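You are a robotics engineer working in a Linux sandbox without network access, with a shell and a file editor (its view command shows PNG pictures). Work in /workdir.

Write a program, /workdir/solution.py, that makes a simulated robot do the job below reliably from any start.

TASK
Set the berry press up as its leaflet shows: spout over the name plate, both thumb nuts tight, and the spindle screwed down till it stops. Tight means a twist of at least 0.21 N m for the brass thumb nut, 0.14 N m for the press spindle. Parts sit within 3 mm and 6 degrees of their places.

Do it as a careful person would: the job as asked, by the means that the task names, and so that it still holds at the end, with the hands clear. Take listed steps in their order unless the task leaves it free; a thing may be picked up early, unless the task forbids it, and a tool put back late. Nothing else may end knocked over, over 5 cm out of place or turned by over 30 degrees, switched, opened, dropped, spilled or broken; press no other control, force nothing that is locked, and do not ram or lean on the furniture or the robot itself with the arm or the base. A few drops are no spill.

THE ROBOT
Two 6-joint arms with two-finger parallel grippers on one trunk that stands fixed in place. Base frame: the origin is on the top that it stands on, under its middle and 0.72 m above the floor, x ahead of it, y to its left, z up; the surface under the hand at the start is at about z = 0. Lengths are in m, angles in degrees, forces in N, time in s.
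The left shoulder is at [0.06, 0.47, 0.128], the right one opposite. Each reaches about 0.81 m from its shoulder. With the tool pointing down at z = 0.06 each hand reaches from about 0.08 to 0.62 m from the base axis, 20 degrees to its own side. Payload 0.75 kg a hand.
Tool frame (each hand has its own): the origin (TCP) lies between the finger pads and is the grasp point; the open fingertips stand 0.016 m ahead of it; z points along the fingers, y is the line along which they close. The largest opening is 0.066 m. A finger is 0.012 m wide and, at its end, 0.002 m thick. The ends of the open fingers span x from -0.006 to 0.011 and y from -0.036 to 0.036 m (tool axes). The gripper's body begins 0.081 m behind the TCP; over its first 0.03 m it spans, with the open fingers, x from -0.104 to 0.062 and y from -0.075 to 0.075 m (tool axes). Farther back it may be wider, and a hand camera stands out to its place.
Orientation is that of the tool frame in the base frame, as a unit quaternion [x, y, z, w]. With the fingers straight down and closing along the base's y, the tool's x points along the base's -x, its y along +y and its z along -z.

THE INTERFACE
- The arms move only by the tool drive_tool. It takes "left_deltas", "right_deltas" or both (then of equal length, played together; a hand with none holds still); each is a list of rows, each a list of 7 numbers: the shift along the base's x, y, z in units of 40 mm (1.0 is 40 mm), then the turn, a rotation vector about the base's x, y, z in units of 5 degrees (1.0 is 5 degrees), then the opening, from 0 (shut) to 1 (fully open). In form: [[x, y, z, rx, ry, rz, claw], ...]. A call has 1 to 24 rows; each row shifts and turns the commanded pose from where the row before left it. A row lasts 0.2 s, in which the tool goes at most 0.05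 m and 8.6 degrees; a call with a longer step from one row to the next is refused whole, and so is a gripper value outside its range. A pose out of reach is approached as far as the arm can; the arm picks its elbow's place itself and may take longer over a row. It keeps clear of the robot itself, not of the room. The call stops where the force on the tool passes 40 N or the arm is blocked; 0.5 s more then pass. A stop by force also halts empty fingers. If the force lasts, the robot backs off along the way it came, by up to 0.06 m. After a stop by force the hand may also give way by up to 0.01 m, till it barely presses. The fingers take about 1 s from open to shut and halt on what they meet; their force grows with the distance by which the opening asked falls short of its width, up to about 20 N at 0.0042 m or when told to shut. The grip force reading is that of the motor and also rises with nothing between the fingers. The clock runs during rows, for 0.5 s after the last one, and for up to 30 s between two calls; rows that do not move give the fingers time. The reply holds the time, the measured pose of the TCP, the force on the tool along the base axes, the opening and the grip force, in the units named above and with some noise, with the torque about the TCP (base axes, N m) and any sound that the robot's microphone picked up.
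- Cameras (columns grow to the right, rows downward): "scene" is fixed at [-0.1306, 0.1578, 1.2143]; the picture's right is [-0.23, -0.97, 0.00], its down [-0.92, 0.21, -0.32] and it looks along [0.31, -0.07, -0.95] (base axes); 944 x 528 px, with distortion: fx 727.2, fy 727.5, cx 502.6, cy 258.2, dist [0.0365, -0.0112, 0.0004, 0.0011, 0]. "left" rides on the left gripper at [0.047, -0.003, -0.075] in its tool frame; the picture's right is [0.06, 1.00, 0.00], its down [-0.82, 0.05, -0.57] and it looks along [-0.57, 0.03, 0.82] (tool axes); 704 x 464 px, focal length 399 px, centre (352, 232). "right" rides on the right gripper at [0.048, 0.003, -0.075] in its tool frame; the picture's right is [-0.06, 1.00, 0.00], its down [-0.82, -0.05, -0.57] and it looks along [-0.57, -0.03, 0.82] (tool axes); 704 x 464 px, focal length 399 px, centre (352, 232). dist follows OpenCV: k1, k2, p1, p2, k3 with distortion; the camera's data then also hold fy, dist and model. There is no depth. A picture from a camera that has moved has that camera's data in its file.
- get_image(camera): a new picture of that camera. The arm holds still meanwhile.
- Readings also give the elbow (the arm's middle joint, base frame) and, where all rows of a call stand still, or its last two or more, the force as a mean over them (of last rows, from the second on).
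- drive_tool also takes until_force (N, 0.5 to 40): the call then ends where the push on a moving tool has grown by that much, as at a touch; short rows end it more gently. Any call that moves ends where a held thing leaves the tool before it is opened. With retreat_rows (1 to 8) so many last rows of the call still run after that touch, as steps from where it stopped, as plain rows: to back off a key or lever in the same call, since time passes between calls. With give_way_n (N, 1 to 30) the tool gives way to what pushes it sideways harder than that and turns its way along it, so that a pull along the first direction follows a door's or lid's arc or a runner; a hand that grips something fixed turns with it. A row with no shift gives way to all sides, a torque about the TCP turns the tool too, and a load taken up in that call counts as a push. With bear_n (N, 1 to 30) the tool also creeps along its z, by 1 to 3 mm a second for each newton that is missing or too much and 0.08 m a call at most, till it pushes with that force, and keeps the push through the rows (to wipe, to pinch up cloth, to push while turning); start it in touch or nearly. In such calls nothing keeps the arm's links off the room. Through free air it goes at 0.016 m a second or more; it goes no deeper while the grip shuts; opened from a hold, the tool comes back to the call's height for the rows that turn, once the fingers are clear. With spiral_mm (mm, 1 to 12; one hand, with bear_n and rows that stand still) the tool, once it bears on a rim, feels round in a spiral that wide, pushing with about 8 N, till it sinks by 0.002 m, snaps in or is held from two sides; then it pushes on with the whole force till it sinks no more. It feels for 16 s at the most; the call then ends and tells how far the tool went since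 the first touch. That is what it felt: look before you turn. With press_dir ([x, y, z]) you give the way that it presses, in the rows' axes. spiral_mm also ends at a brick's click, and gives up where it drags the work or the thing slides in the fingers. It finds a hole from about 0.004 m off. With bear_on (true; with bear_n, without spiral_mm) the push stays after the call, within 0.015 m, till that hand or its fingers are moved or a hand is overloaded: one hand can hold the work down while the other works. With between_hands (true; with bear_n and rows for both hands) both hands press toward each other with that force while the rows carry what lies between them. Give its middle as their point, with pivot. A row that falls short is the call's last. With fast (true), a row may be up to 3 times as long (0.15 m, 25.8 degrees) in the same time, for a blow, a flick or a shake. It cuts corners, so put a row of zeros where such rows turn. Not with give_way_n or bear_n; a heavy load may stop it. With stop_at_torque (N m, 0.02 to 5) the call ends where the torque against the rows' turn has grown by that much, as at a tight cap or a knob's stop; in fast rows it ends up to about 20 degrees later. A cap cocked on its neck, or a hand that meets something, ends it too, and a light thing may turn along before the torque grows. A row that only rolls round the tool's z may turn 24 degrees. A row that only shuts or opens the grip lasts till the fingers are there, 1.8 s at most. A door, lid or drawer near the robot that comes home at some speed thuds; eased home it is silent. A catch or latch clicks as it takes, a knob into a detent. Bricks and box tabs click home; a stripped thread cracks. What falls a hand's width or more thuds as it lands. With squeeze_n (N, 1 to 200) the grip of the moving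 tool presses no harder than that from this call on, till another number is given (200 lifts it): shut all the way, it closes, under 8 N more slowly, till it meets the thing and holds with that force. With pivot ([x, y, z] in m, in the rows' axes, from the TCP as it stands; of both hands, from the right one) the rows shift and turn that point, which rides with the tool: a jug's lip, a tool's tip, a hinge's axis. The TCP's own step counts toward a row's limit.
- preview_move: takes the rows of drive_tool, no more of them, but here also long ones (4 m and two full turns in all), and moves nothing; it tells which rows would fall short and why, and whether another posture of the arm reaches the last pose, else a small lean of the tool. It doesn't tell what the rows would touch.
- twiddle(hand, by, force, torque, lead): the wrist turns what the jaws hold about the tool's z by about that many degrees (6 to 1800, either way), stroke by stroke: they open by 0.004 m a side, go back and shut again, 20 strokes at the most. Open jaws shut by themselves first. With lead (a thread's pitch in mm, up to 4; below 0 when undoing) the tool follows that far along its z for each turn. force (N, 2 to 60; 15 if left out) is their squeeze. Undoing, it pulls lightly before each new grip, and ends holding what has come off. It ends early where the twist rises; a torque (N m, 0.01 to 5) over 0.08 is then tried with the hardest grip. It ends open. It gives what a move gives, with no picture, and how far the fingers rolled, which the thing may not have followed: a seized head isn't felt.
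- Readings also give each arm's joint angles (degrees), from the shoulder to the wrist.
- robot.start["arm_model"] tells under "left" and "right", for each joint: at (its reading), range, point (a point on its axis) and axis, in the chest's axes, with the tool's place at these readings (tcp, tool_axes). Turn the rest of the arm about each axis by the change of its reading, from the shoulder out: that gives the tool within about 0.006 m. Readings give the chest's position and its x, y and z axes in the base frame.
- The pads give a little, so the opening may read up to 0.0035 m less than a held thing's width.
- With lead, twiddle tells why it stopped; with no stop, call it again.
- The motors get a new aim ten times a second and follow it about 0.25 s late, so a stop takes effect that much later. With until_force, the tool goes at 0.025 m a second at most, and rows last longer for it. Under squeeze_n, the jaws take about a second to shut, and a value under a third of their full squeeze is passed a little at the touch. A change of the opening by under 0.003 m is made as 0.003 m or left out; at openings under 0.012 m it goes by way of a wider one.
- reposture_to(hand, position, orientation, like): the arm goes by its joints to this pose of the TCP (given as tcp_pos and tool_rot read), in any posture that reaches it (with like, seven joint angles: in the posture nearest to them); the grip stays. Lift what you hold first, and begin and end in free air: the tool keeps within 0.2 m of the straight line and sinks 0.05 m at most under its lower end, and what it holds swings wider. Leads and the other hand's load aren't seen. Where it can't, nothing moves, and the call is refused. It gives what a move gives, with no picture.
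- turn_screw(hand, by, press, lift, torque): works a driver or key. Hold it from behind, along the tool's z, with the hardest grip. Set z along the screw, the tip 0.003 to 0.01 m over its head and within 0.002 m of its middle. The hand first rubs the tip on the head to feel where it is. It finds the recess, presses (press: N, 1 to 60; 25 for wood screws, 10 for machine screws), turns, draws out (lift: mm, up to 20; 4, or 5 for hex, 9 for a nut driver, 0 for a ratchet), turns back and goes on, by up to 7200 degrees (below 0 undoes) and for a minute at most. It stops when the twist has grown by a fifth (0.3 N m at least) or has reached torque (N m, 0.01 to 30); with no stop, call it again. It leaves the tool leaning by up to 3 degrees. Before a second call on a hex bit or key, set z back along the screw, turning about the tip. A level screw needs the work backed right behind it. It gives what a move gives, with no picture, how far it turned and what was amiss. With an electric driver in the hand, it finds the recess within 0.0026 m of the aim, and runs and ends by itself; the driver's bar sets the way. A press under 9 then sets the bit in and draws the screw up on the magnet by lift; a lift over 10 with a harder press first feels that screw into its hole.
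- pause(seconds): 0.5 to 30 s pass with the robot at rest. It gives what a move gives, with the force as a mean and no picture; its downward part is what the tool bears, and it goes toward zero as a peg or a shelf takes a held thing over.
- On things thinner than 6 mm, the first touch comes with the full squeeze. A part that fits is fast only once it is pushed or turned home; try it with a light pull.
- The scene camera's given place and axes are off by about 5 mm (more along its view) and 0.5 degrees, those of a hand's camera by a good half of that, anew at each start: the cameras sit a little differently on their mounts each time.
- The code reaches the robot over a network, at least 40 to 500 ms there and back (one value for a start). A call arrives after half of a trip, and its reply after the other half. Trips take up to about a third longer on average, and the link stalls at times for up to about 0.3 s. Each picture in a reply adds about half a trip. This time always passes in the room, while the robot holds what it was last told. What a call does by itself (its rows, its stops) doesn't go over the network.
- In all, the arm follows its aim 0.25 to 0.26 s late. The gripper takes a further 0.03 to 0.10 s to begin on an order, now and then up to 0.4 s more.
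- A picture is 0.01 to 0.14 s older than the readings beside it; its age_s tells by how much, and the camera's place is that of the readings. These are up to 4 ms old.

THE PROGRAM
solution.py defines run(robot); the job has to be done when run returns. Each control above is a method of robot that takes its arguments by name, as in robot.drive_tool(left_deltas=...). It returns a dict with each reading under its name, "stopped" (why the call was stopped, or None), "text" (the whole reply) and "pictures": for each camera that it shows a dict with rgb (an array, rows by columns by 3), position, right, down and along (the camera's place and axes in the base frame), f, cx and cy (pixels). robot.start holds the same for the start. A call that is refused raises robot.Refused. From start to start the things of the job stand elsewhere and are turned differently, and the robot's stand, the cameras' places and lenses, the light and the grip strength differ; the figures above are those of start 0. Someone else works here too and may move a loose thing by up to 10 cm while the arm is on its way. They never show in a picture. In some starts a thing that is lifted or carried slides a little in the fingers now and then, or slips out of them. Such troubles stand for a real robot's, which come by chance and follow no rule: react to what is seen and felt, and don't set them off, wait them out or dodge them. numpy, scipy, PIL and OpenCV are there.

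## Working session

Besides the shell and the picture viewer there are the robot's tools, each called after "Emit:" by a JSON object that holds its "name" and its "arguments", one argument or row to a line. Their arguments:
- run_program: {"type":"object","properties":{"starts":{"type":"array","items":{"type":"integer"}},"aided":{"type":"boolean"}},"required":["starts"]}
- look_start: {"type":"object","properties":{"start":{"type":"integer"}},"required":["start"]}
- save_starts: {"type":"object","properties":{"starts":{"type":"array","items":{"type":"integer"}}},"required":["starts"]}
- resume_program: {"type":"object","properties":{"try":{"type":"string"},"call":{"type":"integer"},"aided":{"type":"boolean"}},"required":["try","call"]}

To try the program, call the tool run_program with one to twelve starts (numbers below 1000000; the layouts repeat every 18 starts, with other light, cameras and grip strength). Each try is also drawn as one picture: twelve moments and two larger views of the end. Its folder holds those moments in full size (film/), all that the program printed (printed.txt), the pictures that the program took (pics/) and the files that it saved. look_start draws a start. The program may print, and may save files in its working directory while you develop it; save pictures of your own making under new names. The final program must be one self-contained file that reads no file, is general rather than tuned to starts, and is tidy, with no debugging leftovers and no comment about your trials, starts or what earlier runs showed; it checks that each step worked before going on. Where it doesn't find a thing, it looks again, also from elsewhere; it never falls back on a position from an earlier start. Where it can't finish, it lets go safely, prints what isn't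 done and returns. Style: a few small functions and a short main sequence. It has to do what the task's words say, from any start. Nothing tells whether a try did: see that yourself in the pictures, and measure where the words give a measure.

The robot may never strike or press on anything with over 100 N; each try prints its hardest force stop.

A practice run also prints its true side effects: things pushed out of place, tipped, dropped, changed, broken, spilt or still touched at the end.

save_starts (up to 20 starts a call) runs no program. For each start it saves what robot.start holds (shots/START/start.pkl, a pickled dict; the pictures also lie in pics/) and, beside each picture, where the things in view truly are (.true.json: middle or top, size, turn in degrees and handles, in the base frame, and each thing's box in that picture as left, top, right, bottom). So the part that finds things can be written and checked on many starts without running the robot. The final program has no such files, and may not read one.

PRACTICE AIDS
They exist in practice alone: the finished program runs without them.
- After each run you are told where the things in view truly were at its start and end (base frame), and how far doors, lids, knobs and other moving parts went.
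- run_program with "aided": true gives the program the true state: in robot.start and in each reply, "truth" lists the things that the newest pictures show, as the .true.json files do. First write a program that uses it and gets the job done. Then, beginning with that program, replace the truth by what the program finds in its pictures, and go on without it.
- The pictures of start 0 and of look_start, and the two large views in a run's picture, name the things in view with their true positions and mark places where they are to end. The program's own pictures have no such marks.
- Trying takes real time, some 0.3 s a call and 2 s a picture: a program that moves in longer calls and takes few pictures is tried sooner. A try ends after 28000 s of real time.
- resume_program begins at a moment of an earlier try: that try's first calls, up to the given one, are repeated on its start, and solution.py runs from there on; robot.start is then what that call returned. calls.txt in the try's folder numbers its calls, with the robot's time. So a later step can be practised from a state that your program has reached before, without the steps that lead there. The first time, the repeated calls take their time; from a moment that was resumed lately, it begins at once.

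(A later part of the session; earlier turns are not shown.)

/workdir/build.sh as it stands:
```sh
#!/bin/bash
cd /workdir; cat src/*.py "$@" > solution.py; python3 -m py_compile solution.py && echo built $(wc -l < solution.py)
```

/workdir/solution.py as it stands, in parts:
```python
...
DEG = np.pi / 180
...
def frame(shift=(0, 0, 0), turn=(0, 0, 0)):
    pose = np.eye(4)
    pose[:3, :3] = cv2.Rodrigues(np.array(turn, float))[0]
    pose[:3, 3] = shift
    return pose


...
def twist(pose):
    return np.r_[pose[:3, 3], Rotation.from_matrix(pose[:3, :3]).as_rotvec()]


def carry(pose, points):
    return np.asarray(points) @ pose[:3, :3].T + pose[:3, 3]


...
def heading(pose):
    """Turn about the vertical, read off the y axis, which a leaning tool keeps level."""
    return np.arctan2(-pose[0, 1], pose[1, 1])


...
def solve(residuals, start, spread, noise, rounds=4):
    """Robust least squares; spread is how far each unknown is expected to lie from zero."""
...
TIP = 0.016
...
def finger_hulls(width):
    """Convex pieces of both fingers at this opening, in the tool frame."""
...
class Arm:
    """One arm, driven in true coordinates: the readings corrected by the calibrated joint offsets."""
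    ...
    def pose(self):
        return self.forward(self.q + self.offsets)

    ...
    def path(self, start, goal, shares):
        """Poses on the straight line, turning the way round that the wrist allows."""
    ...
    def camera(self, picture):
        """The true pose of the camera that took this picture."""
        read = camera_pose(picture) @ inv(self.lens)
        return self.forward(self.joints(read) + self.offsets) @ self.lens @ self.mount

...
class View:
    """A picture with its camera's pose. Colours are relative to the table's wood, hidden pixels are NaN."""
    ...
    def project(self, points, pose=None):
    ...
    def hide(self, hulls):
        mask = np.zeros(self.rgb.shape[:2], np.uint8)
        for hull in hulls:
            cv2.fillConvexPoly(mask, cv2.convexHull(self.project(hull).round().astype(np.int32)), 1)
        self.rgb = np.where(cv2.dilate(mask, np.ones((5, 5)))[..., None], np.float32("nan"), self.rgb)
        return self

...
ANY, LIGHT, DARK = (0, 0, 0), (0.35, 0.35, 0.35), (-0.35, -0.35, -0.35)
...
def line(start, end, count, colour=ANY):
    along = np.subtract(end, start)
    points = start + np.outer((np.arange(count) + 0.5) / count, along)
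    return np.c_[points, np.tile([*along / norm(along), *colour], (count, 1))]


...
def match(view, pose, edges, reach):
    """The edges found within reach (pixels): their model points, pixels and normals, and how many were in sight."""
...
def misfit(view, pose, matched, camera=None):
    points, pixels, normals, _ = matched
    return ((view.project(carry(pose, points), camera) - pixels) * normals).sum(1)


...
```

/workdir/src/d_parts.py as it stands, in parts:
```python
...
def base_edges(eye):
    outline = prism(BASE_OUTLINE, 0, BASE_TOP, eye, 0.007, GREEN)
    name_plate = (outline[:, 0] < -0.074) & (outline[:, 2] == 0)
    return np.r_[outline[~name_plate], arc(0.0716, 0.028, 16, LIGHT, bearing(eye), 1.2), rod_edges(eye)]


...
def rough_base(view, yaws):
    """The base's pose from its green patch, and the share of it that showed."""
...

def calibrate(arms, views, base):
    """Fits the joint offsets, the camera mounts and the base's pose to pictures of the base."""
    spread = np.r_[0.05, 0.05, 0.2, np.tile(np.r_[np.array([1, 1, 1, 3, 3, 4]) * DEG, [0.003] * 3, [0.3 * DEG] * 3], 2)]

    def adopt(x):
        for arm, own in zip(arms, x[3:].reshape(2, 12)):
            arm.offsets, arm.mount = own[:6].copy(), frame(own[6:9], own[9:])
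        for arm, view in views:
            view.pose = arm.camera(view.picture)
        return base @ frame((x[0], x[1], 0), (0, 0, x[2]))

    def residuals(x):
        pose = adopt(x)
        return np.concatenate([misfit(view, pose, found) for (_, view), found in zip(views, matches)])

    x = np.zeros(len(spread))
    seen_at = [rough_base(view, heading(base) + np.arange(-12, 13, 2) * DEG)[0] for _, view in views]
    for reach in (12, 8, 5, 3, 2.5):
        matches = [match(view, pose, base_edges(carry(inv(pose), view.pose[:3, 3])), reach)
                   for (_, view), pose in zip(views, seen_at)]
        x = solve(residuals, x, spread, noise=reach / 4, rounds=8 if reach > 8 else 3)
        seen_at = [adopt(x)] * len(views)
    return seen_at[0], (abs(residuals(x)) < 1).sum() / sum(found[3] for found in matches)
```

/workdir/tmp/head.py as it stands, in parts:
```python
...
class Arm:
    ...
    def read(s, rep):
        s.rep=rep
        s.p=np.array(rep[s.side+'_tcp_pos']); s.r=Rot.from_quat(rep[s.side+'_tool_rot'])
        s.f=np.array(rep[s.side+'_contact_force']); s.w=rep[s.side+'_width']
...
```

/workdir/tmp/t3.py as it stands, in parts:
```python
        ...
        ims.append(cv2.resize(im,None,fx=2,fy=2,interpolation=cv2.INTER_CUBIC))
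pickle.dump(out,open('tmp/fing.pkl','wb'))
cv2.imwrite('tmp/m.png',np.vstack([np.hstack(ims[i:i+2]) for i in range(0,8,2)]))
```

View /workdir/tmp/m.png

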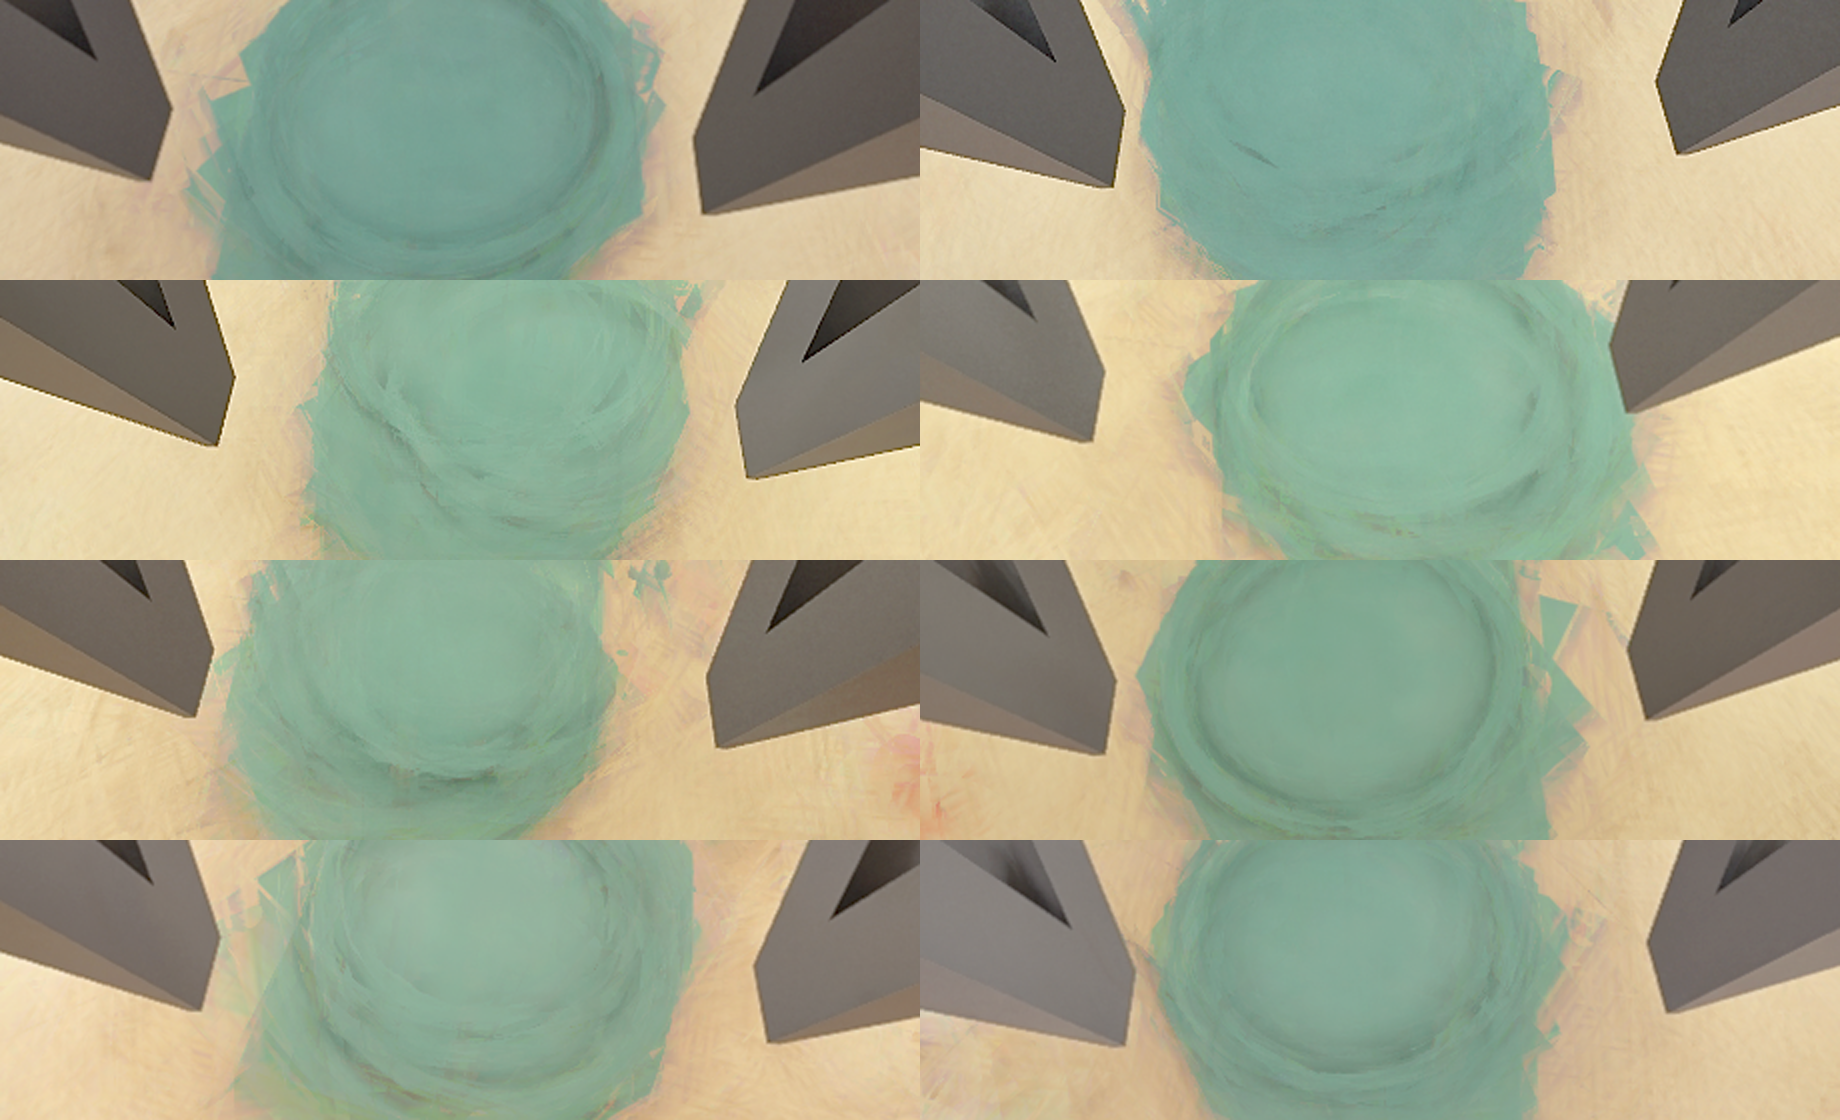

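```bash
cd /workdir && cat > tmp/t4.py <<'E'
import sys,pickle; sys.path.insert(0,'.')
from solution import *
from scipy.optimize import least_squares
np.set_printoptions(precision=2, suppress=True, linewidth=200)
F=pickle.load(open('tmp/fing.pkl','rb'))
def edges(p):
    x0,x1,zt,yi,su,sl,yt=p
    E=[]
    for s in (-1,1):
        a,b=np.array([x0,s*yi,zt]),np.array([x1,s*yi,zt]); c=np.array([x1,s*(yi+yt),zt])
        segs=[(a+0.015*np.array([-su,0,-1]),a+0.002*np.array([-su,0,-1])),(a+(b-a)*.15,a+(b-a)*.85),(c+0.002*np.array([.25,s*sl,-1]),c+0.015*np.array([.25,s*sl,-1]))]
        for u,v in segs: E.append(line(*((u,v) if s>0 else (v,u)),6,DARK))
    return np.vstack(E)
p=np.array([-.006,.006,.016,.033,.25,.3,.002])
V={k:View(dict(f['pic'],rgb=f['med']),f['lens']@f['mount']) for k,f in F.items()}
X={k:np.zeros(3) for k in F}
def draw():
    ims=[]
    for k,v in V.items():
        im=cv2.resize((255*(F[k]['med'][...,::-1]/255.)**.5).astype(np.uint8),None,fx=2,fy=2)
        for u in v.project(edges(p)[:,:3],v.pose@frame(X[k])): cv2.circle(im,tuple((u*2+.5).round().astype(int)),1,(0,0,255),-1)
        ims.append(cv2.rotate(im,1)[460:740,240:1160])
    cv2.imwrite('tmp/m.png',np.vstack([np.hstack(ims[i:i+2]) for i in range(0,8,2)]))
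for reach in (12,8,5,3,3):
    M={}
    for k,v in V.items():
        v.pose=F[k]['lens']@F[k]['mount']@frame(X[k]); e=edges(p); m=match(v,np.eye(4),e,reach)
        idx=[int(np.argmin(norm(e[:,:3]-q,axis=1))) for q in m[0]]; M[k]=(idx,m); v.pose=F[k]['lens']@F[k]['mount']
    def res(z):
        e=edges(z[:7]); r=[]
        for i,(k,v) in enumerate(V.items()):
            idx,m=M[k]; r.append(misfit(v,np.eye(4),(e[idx,:3],*m[1:]),v.pose@frame(z[7+3*i:10+3*i])))
        return np.r_[np.concatenate(r),z[7:]/.002]
    z=least_squares(res,np.r_[p,np.concatenate(list(X.values()))],loss='soft_l1',x_scale=np.r_[[.001]*4,.1,.1,.001,[.001]*24]).x
    p=z[:7]; X={k:z[7+3*i:10+3*i] for i,k in enumerate(V)}
    print(reach,p*1e3,np.median(abs(res(z))),[len(m[0]) for m in M.values()])
for k in X: print(k,X[k]*1e3)
draw()
E
python3 tmp/t4.py
```

```text
12 [ -3.63   4.23  15.92  32.42 221.49 297.07  11.95] 0.9709009126756434 [21, 34, 35, 20, 33, 31, 18, 21]
8 [  6.73   9.78  -3.07  25.62 127.31 314.44  22.49] 0.8440724159995094 [19, 36, 36, 17, 32, 31, 19, 21]
5 [  7.28  10.91  -4.05  25.42 102.51 266.84  21.27] 0.7814438747069647 [16, 36, 34, 21, 31, 26, 18, 16]
3 [  9.22  10.95  -6.97  24.39 134.25 278.86  25.86] 0.43958825614553504 [15, 34, 35, 18, 29, 19, 11, 15]
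3 [  8.     9.67  -4.46  25.29 145.67 287.25  27.02] 0.37028436806167936 [19, 35, 33, 16, 28, 29, 14, 16]
(0, 'left') [1.88 0.46 0.04]
(0, 'right') [ 1.   -0.23  0.04]
(1, 'left') [0.12 0.23 1.9 ]
(1, 'right') [ 0.36  0.32 -1.07]
(8, 'left') [1.75 0.46 2.44]
(8, 'right') [1.01 0.62 0.41]
(15, 'left') [-0.41 -0.43 -0.84]
(15, 'right') [ 0.01 -1.94 -3.04]
```

View /workdir/tmp/m.png

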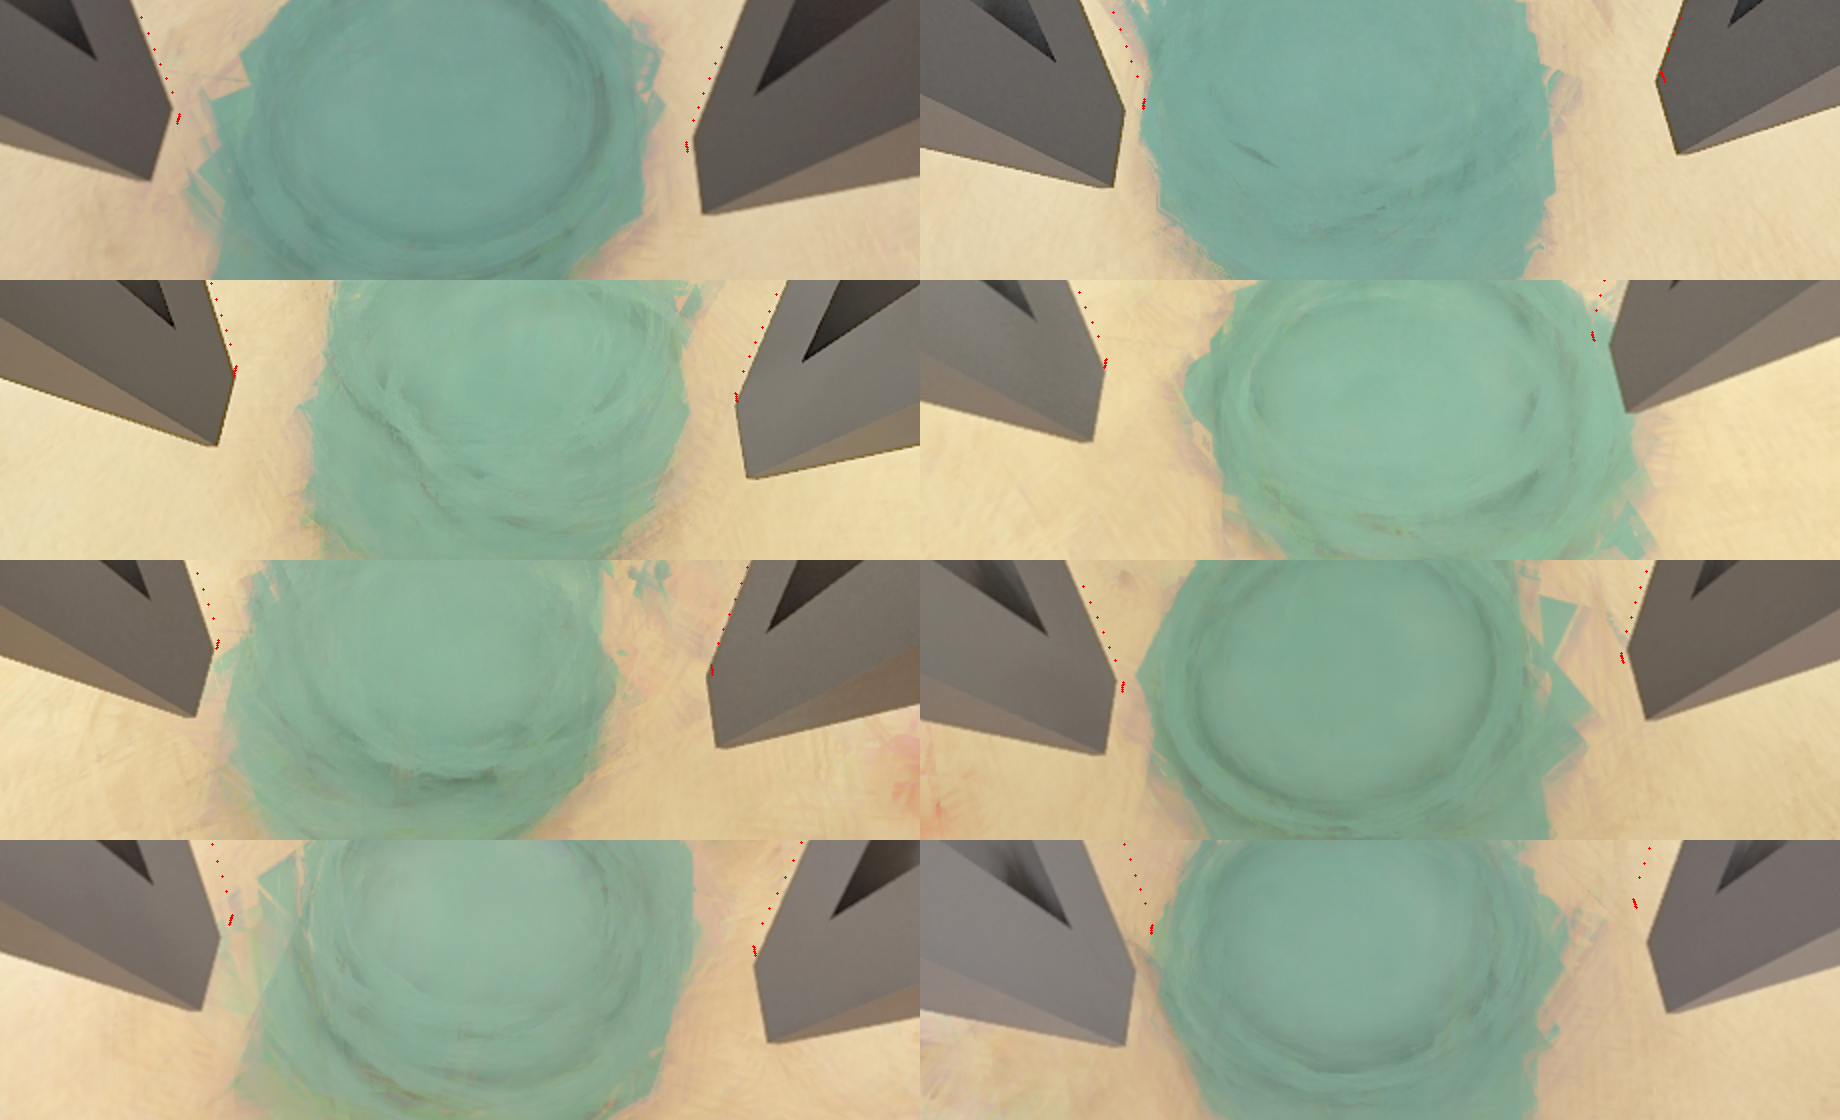

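```bash
cd /workdir && sed -i 's/if s>0 else/if s<0 else/' tmp/t4.py && python3 tmp/t4.py
```

```text
12 [  -2.02    7.7    17.52   33.79  186.94 -153.06    1.52] 0.8764159921353816 [34, 32, 35, 34, 35, 32, 30, 31]
8 [  -0.64    8.61   14.95   32.65  161.35 -146.77    2.86] 0.31851078210556794 [36, 36, 36, 36, 36, 36, 36, 36]
5 [   1.52   10.1    10.92   31.2   164.53 -188.26    3.63] 0.3009127719992162 [36, 36, 36, 36, 36, 36, 36, 36]
3 [  3.54  11.69   7.08  29.82 165.37 -92.16   2.54] 0.21699514150015148 [35, 35, 35, 33, 34, 35, 36, 36]
3 [  2.21  10.51   9.55  30.71 163.44 -18.19   2.11] 0.22002969377227466 [36, 36, 36, 36, 36, 36, 36, 36]
(0, 'left') [ 0.94 -0.93  0.46]
(0, 'right') [ 0.25 -0.71  0.55]
(1, 'left') [ 0.11  0.56 -0.39]
(1, 'right') [ 1.11 -0.34 -0.29]
(8, 'left') [ 0.76  0.49 -0.16]
(8, 'right') [ 1.07 -0.89  0.5 ]
(15, 'left') [-0.89  0.45 -0.51]
(15, 'right') [ 0.36  1.35 -0.19]
```

```bash
cd /workdir && sed -i 's/x0,x1,zt,yi,su,sl,yt=p/x0,x1,zt,yi,su,sl,yt=p; yi=.033; yt=.002; sx=sl; sl=.2/; s/\[.25,s\*sl,-1\]/[sx,s*sl,-1]/g' tmp/t4.py && python3 tmp/t4.py
```

```text
12 [ -1.04   8.33  15.24  46.31 188.96 224.91   2.42] 0.9175047273269086 [34, 32, 35, 34, 35, 32, 30, 31]
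8 [ -1.22   8.38  15.93  33.72 160.71 233.09  39.07] 0.6416765430317837 [36, 36, 36, 36, 36, 36, 36, 36]
5 [  -1.24    8.34   15.93 -204.25  161.44  233.87 -541.28] 0.6339221956394268 [36, 36, 36, 36, 36, 36, 36, 36]
3 [  -1.22    8.26   15.93 -311.2   161.88  246.9  2460.19] 0.5976426570719983 [36, 34, 35, 36, 36, 36, 36, 35]
3 [    -1.19      8.19     15.93   -999.88    162.1     262.48 -12432.15] 0.5696592808488479 [36, 32, 33, 36, 36, 36, 36, 33]
(0, 'left') [ 0.46 -0.43  0.6 ]
(0, 'right') [ 0.53 -1.63  0.74]
(1, 'left') [ 0.09 -0.3  -0.59]
(1, 'right') [ 1.09  0.05 -0.4 ]
(8, 'left') [ 0.46  0.96 -0.44]
(8, 'right') [ 1.18 -0.45  0.49]
(15, 'left') [-0.81  0.83 -0.25]
(15, 'right') [ 0.62  0.61 -0.2 ]
```

View /workdir/tmp/m.png

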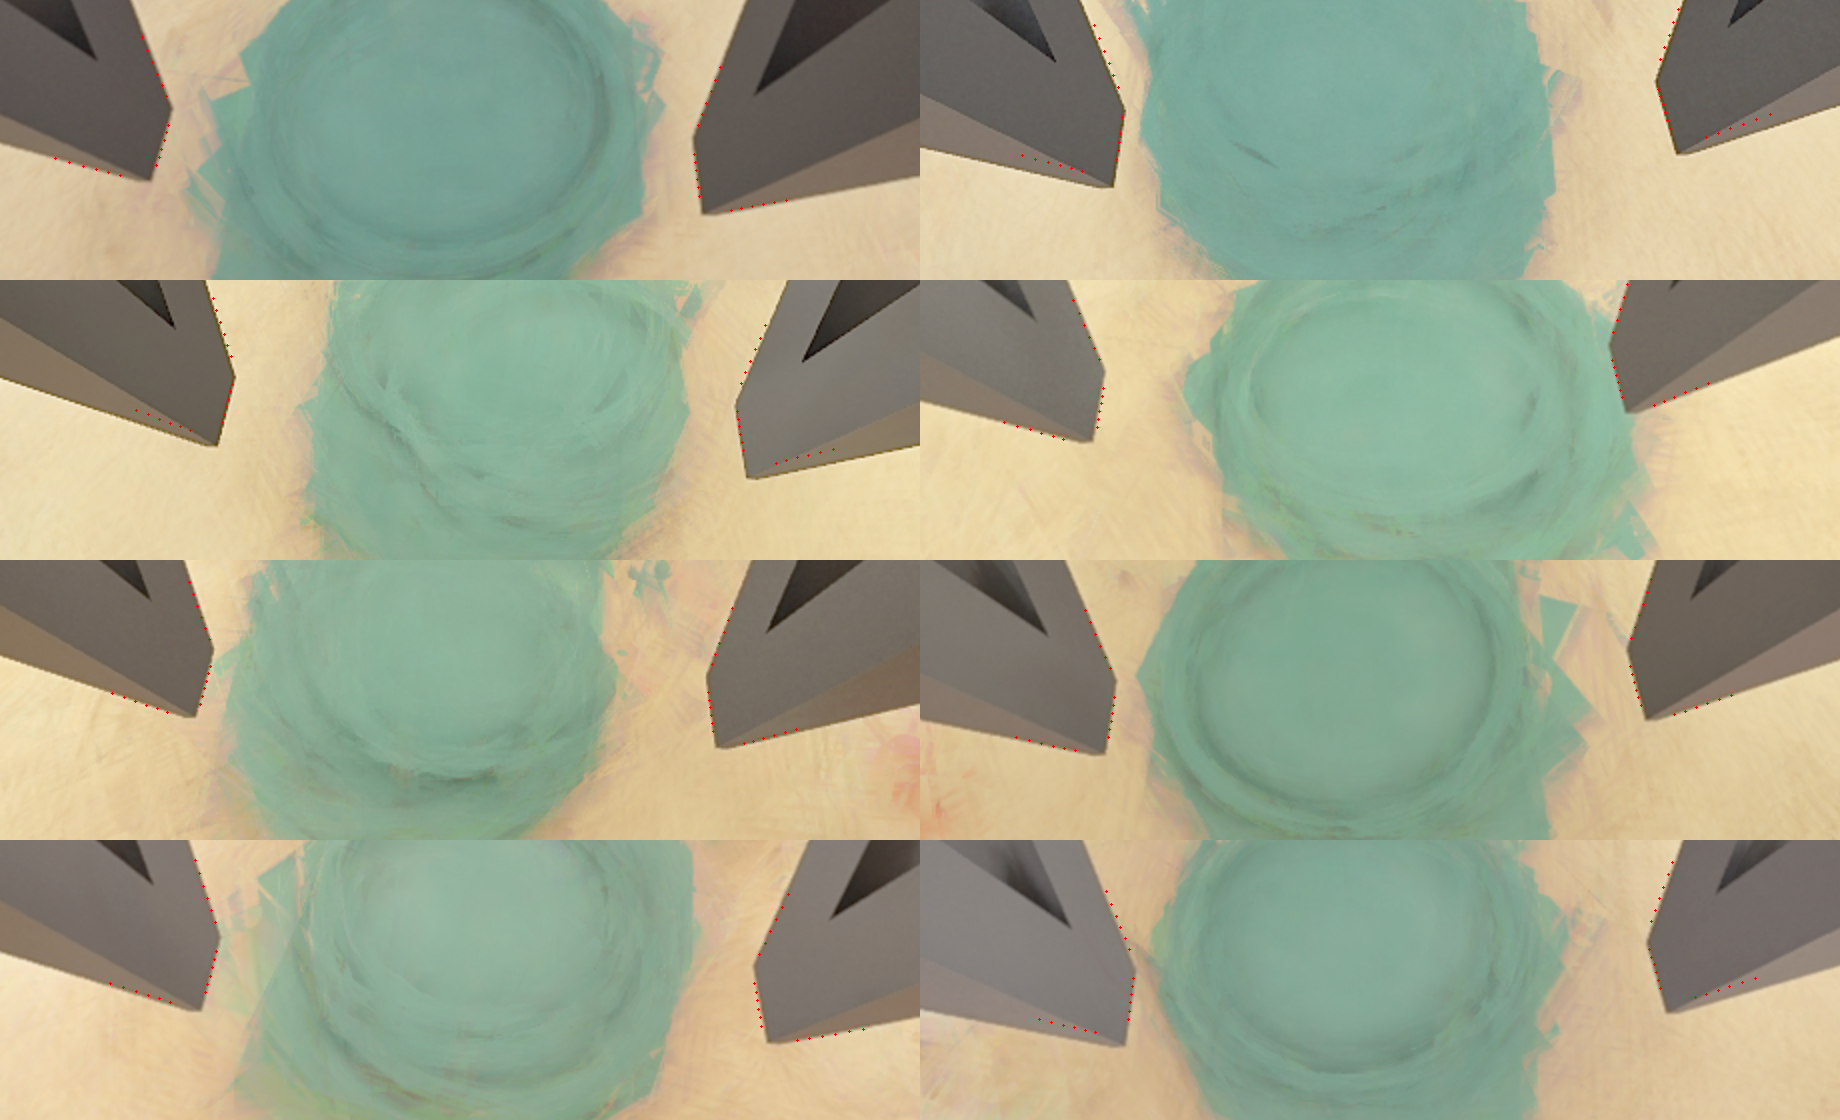

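```bash
cd /workdir && sed -i 's/^X={k:np.zeros(3) for k in F}/X={k:np.zeros(3) for k in F}\nfor v in V.values(): v.rgb=np.maximum(v.rgb,0.4)/; s/p=np.array(\[-.006,.006,.016,.033,.25,.3,.002\])/p=np.array([-.002,.009,.016,.033,.16,.3,.002])/' tmp/t4.py && python3 tmp/t4.py
```

```text
12 [ -1.21   8.67  15.97  37.11 162.78 266.2    0.85] 0.22579632050683102 [36, 36, 36, 36, 36, 36, 36, 36]
8 [ -1.2    8.67  15.98 150.51 164.4  266.41 245.12] 0.2600920280960779 [36, 36, 36, 36, 36, 36, 36, 36]
5 [ -1.19   8.67  15.98 297.29 164.64 266.35 672.35] 0.2620566903380157 [36, 36, 36, 36, 36, 36, 36, 36]
3 [  -1.19    8.67   15.98 1103.91  164.65  266.39 -947.24] 0.2606686768888684 [36, 36, 36, 36, 36, 36, 36, 36]
3 [  -1.19    8.67   15.98 -550.31  164.67  266.37 3063.4 ] 0.2627536786397553 [36, 36, 36, 36, 36, 36, 36, 36]
(0, 'left') [ 0.49 -0.82  0.43]
(0, 'right') [ 0.54 -0.84  0.84]
(1, 'left') [ 0.07  0.56 -0.5 ]
(1, 'right') [ 1.06 -0.37 -0.44]
(8, 'left') [ 0.48  0.52 -0.42]
(8, 'right') [ 1.15 -0.89  0.44]
(15, 'left') [-0.79  0.4  -0.2 ]
(15, 'right') [ 0.62  1.36 -0.17]
```

```bash
cd /workdir && python3 - <<'E'
s=open('src/d_parts.py').read()
i=s.index('def calibrate')
s=s[:i]+'''def fingertip_edges():
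    """The outline of the open fingertips in the tool frame."""
    edges = []
    for side in (-1, 1):
        far, near, back = (np.array([x, side * y, TIP]) for x, y in ((-0.0012, 0.033), (0.0087, 0.033), (0.0087, 0.035)))
        for ends in ((far + np.outer((0.015, 0.002), (-0.165, 0, -1))), far + np.outer((0.15, 0.85), near - far),
                     back + np.outer((0.002, 0.015), (0.266, side * 0.2, -1))):
            edges.append(line(*ends[::-side], 6, DARK))
    return np.vstack(edges)


def finger_view(views):
    """The median of a hand's pictures, in which the room is washed out and the dark fingers stay."""
    view = View(dict(views[0].picture, rgb=np.median([v.picture["rgb"] for v in views], axis=0)))
    view.rgb = np.clip(view.rgb.mean(-1, keepdims=True), 0.35, 0.5).repeat(3, axis=-1)
    return view


def calibrate(arms, views, base):
    """Fits the joint offsets, the camera mounts and the base's pose to pictures of the base and the fingertips."""
    spread = np.r_[0.05, 0.05, 0.2, np.tile(np.r_[np.array([1, 1, 1, 3, 3, 4]) * DEG, [0.003] * 3, [0.3 * DEG] * 3], 2)]
    fingers = [finger_view([view for taker, view in views if taker is arm]) for arm in arms]

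    def adopt(x):
        for arm, view, own in zip(arms, fingers, x[3:].reshape(2, 12)):
            arm.offsets, arm.mount = own[:6].copy(), frame(own[6:9], own[9:])
            view.pose = arm.lens @ arm.mount
        for arm, view in views:
            view.pose = arm.camera(view.picture)
        return base @ frame((x[0], x[1], 0), (0, 0, x[2]))

    def residuals(x):
        pose = adopt(x)
        return np.concatenate([misfit(view, pose, found) for (_, view), found in zip(views, matches)]
                              + [misfit(view, np.eye(4), found) for view, found in zip(fingers, tips)])

    x = np.zeros(len(spread))
    adopt(x)
    seen_at = [rough_base(view, heading(base) + np.arange(-12, 13, 2) * DEG)[0] for _, view in views]
    for reach in (12, 8, 5, 3, 2.5):
        matches = [match(view, pose, base_edges(carry(inv(pose), view.pose[:3, 3])), reach)
                   for (_, view), pose in zip(views, seen_at)]
        tips = [match(view, np.eye(4), fingertip_edges(), 2.5 * reach) for view in fingers]
        x = solve(residuals, x, spread, noise=reach / 4, rounds=8 if reach > 8 else 3)
        seen_at = [adopt(x)] * len(views)
    return seen_at[0], (abs(residuals(x)) < 1).sum() / sum(found[3] for found in matches + tips)


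'''
open('src/d_parts.py','w').write(s)
E
./build.sh; cat > tmp/t5.py <<'E'
import sys,pickle,time; sys.path.insert(0,'.')
from solution import *
np.set_printoptions(precision=4, suppress=True, linewidth=200)
class R: pass
for run in ('005_start0','007_start0','005_start15','007_start15','005_start1','005_start8'):
    s=int(run.split('start')[1])
    r=R(); r.start=pickle.load(open(f'shots/{s}/start.pkl','rb')); D=pickle.load(open(f'runs/{run}/log.pkl','rb'))
    arms=[Arm(r,'left'),Arm(r,'right')]; t=time.time()
    base,sh=rough_base(View(D['scene']),np.arange(-40,41,2)*DEG)
    views=[]
    for a in arms:
        for e in [e for e in D['log'] if e['tag'] in ('view','calib') and e['side']==a.side]:
            v=View(e['pic'],a.camera(e['pic'])); v.hide(carry(v.pose@inv(a.lens),h) for h in finger_hulls(.066)); views.append((a,v))
    b,q=calibrate(arms,views,base)
    print(run,round(float(sh),2),twist(b)[[0,1,5]],round(q,2),round(time.time()-t,1))
    for a in arms: print('   ',(a.offsets/DEG).round(2),(twist(a.mount)[:3]*1e3).round(1),(twist(a.mount)[3:]/DEG).round(2))
    if run[:3]=='007':
        D['base']=b; D['cal']={a.side:(a.offsets,a.mount) for a in arms}; pickle.dump(D,open(f'runs/{run}/log.pkl','wb'))
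E
python3 tmp/t5.py
```

```text
built 429
005_start0 0.98 [ 0.2448 -0.0231 -0.0959] 0.72 10.3
    [-1.14 -0.25  0.32  0.27 -1.39  4.02] [-4.7  1.7  0.9] [-0.01 -0.06 -0.07]
    [-0.03  0.26  0.23 -2.01  2.92  0.28] [ 1.5 -1.   3.2] [-0.26 -0.09  0.09]
007_start0 0.98 [ 0.245  -0.0234 -0.0971] 0.72 4.8
    [-1.18 -0.49  0.56  0.3  -1.55  3.84] [-4.6  1.7  0.9] [ 0.01 -0.09 -0.05]
    [-0.03  0.32 -0.07 -2.02  3.17  0.26] [ 1.5 -0.8  3.2] [-0.08 -0.12  0.09]
005_start15 0.93 [ 0.1871 -0.0268 -0.2246] 0.74 9.9
    [ 0.35 -0.66  0.14 -3.03 -1.08 -0.76] [ 3.5 -0.1  3.3] [-0.05 -0.75 -0.07]
    [ 0.09 -0.05  0.09 -0.41  0.77  2.98] [ 0.9  0.9 -0.1] [-0.15  0.    0.01]
007_start15 0.93 [ 0.1886 -0.0275 -0.2236] 0.74 4.9
    [ 0.57 -0.72  0.54 -3.09 -1.61 -0.5 ] [ 3.4 -0.5  3.2] [-0.27 -0.69 -0.11]
    [-0.13 -0.29  0.29 -0.41  0.68  2.76] [0.7 0.2 0.2] [-0.21 -0.   -0.14]
005_start1 0.95 [0.2633 0.0171 0.1295] 0.81 9.7
    [ 0.12  0.13  0.26  1.35  1.8  -1.83] [ 2.  -0.1 -3.6] [-0.34  0.08 -0.25]
    [ 0.01 -0.15  0.12  1.65 -0.41 -0.6 ] [-3.6 -2.9 -1.6] [-0.21  0.17 -0.23]
005_start8 0.97 [ 0.2484 -0.0153 -0.1131] 0.76 9.6
    [ 1.19  0.49 -0.15 -2.49  1.48  5.87] [-1.4 -0.4 -5.6] [-0.22  0.24 -0.08]
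    [ 0.1   0.05  0.13 -0.04  0.09  4.36] [-2.3  1.3 -0.5] [ 0.02  0.48 -0.19]
```

```bash
cd /workdir
cat > tmp/lib.py <<'E'
import sys,pickle,time; sys.path.insert(0,'/workdir')
from solution import *
np.set_printoptions(precision=4, suppress=True, linewidth=200)
class R: pass
def load(run):
    D=pickle.load(open(f'/workdir/runs/{run}/log.pkl','rb')); r=R(); r.start=D['start']
    arms={s:Arm(r,s) for s in ('left','right')}
    for s,a in arms.items(): a.offsets,a.mount=D['cal'][s]
    for e in D['log']:
        if 'pic' in e:
            a=arms[e['side']]; v=View(e['pic'],a.camera(e['pic'])); v.hide(carry(v.pose@inv(a.lens@a.mount),h) for h in finger_hulls(e['width'])); e['view']=v
    return D,arms
def crop(v,centre,half,size=400,pts=None,more=None,gamma=1):
    u=v.project(np.array(centre,float)); d=norm(np.array(centre)-v.pose[:3,3]); h=half/d*v.picture['f']; k=size/(2*h)
    sg=-1 if v.picture['rgb'].shape[1]==704 else 1
    M=np.array([[sg*k,0,size/2-sg*k*u[0]],[0,sg*k,size/2-sg*k*u[1]]])
    im=cv2.warpAffine(np.ascontiguousarray(v.picture['rgb'][...,::-1]),M,(size,size),flags=cv2.INTER_CUBIC)
    if gamma!=1: im=(255*(im/255.)**gamma).astype(np.uint8)
    if pts is not None:
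        for q in v.project(pts): cv2.circle(im,tuple((16*(M@np.r_[q,1])).round().astype(int)),16,(255,0,255),-1,shift=4)
    if more is not None:
        for q in more: cv2.circle(im,tuple((16*(M@np.r_[q,1])).round().astype(int)),16,(255,255,0),-1,shift=4)
    return im
def sheet(ims,cols,out='/workdir/tmp/m.png'):
    ims=list(ims)
    while len(ims)%cols: ims.append(ims[0]*0)
    cv2.imwrite(out,np.vstack([np.hstack(ims[i:i+cols]) for i in range(0,len(ims),cols)]))
def label(im,t):
    cv2.putText(im,t,(3,14),0,.45,(255,0,0),1,cv2.LINE_AA); return im
E
python3 - <<'E'
exec(open('/workdir/tmp/lib.py').read())
ims=[]
for run in ('007_start0',):
    D,arms=load(run)
    for i,e in enumerate(D['log']):
        if e['tag']=='close':
            t=e['thing']; ims.append(label(crop(e['view'],t['centre'],max(t['size'])*.62,380),f"{i}"))
sheet(ims,5)
E
```

```text
(no output)
```

View /workdir/tmp/m.png

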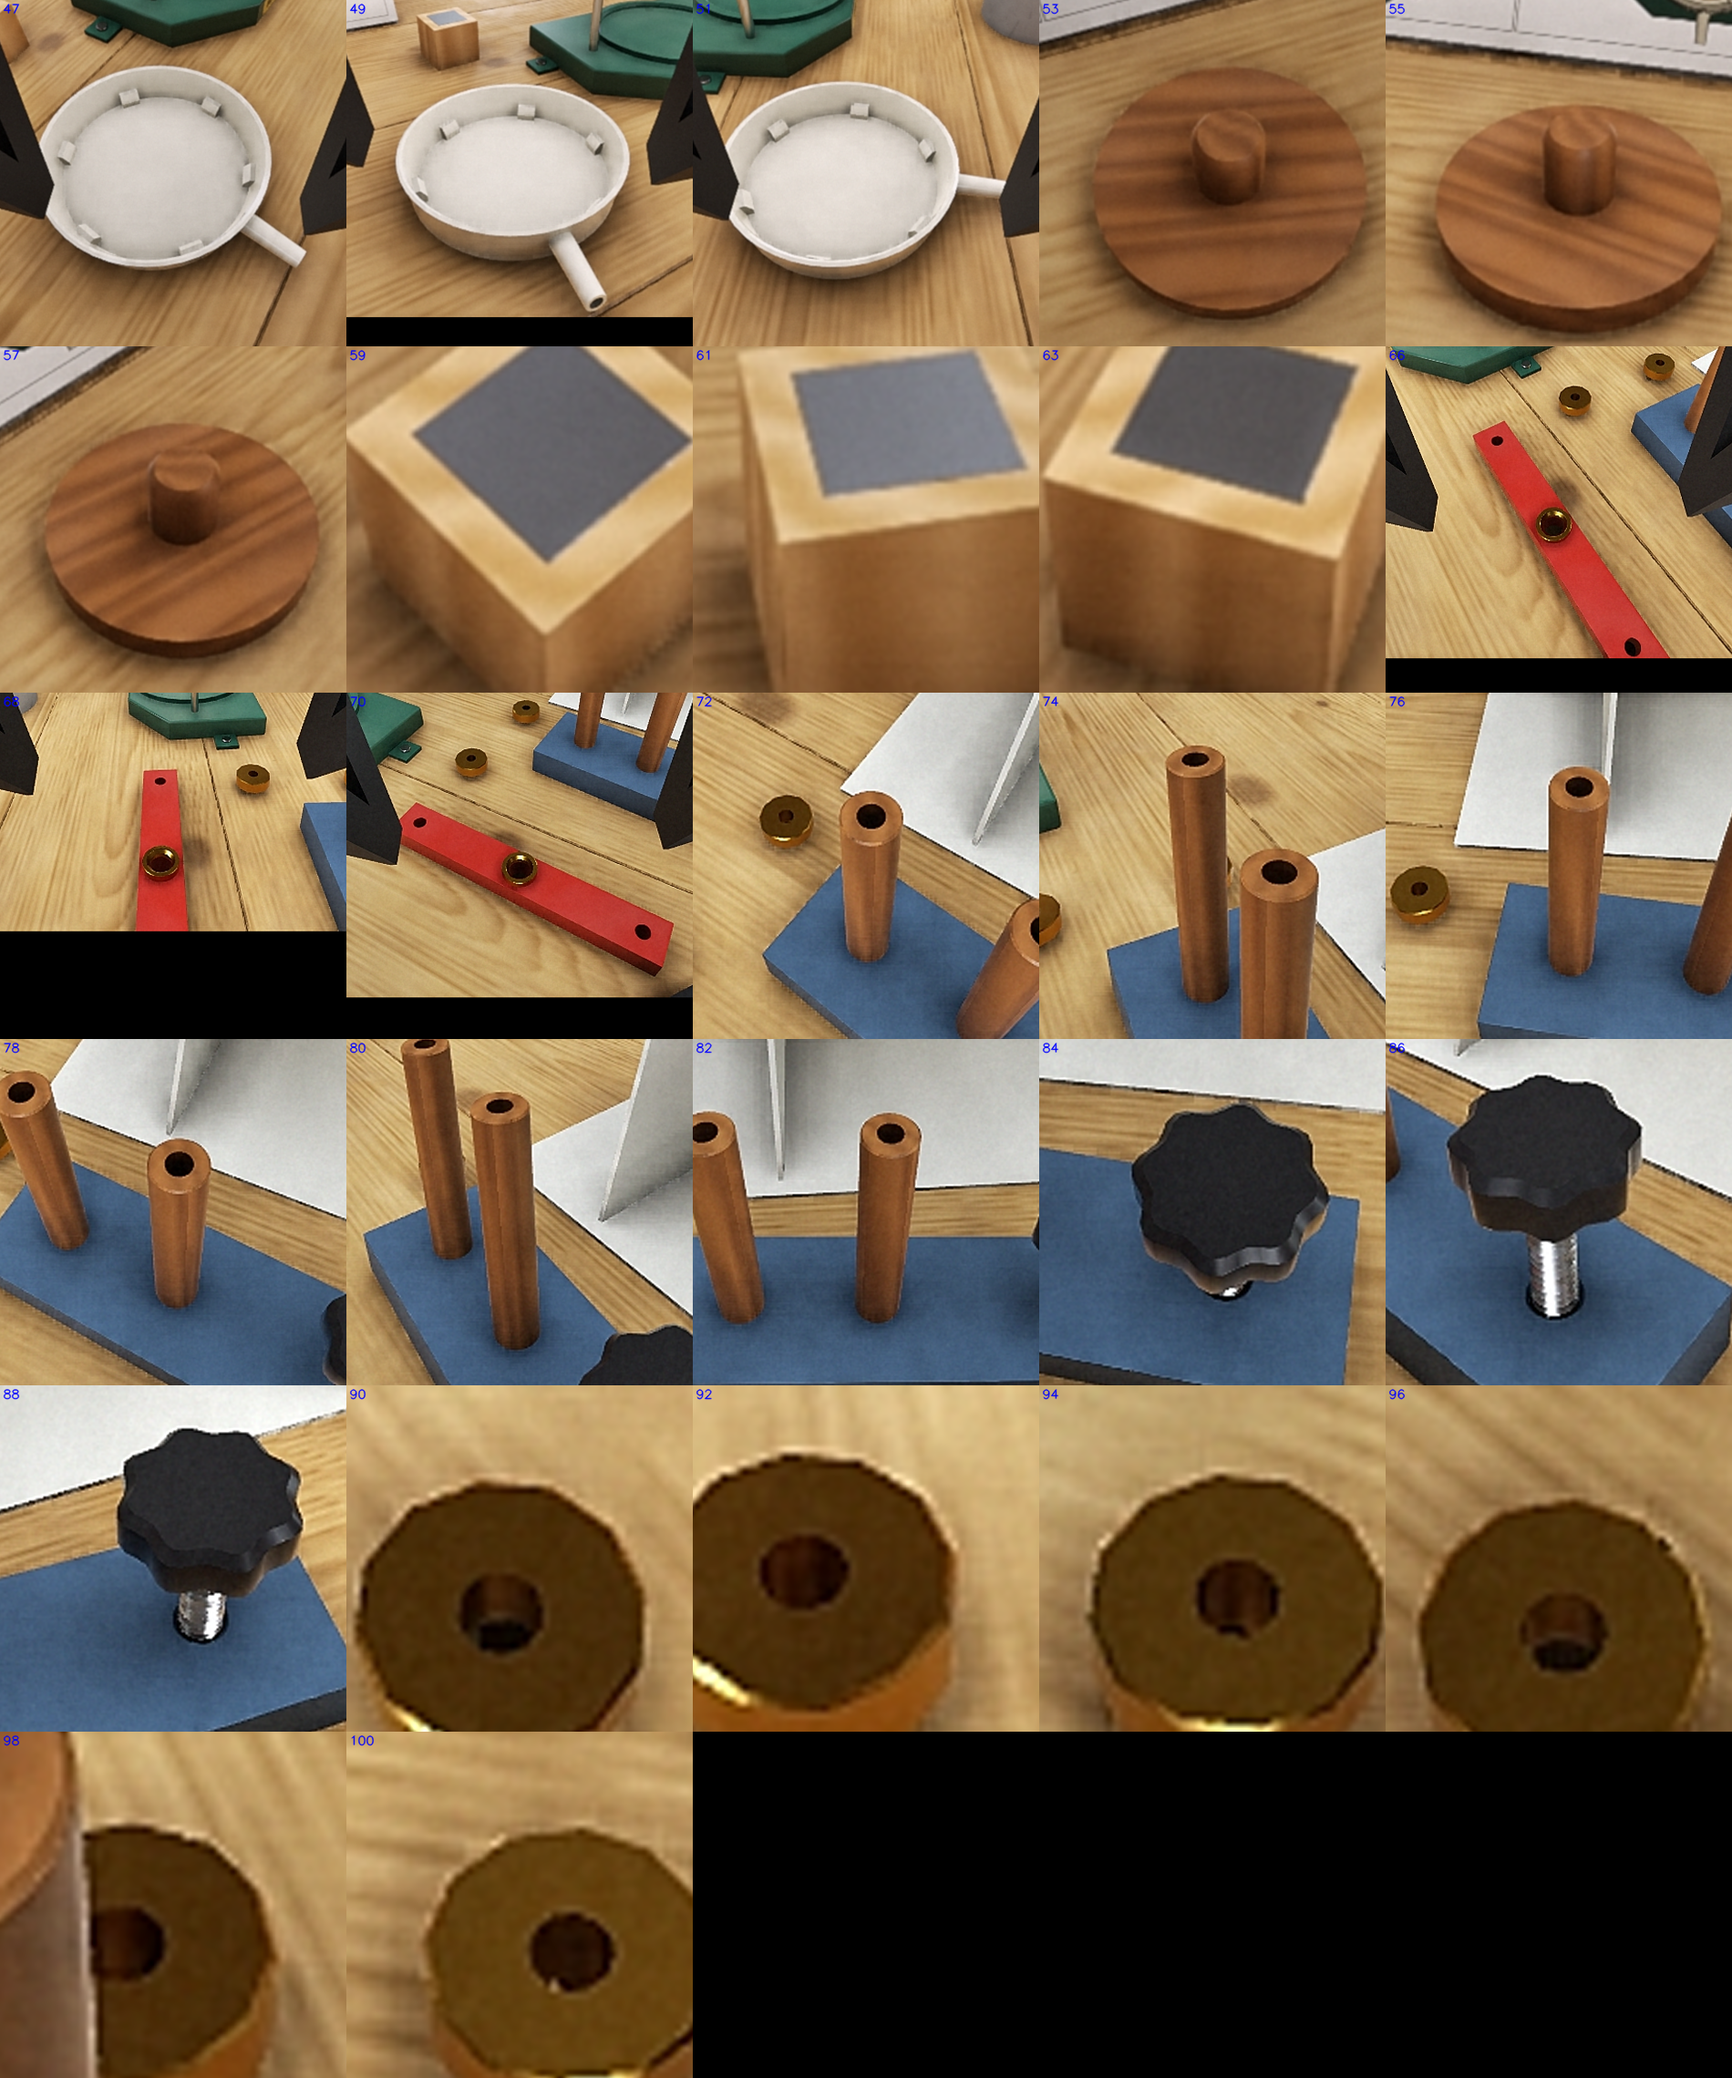

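```bash
cd /workdir && python3 - <<'E'
exec(open('/workdir/tmp/lib.py').read())
ims=[]
for run in ('007_start15',):
    D,arms=load(run)
    for i,e in enumerate(D['log']):
        if e['tag']=='close' and any(k in e['thing']['name'] for k in ('drum','block','plate','nut')):
            t=e['thing']; ims.append(label(crop(e['view'],t['centre'],max(t['size'])*.8,380),f"{i}"))
sheet(ims[:15],5)
E
```

```text
(no output)
```

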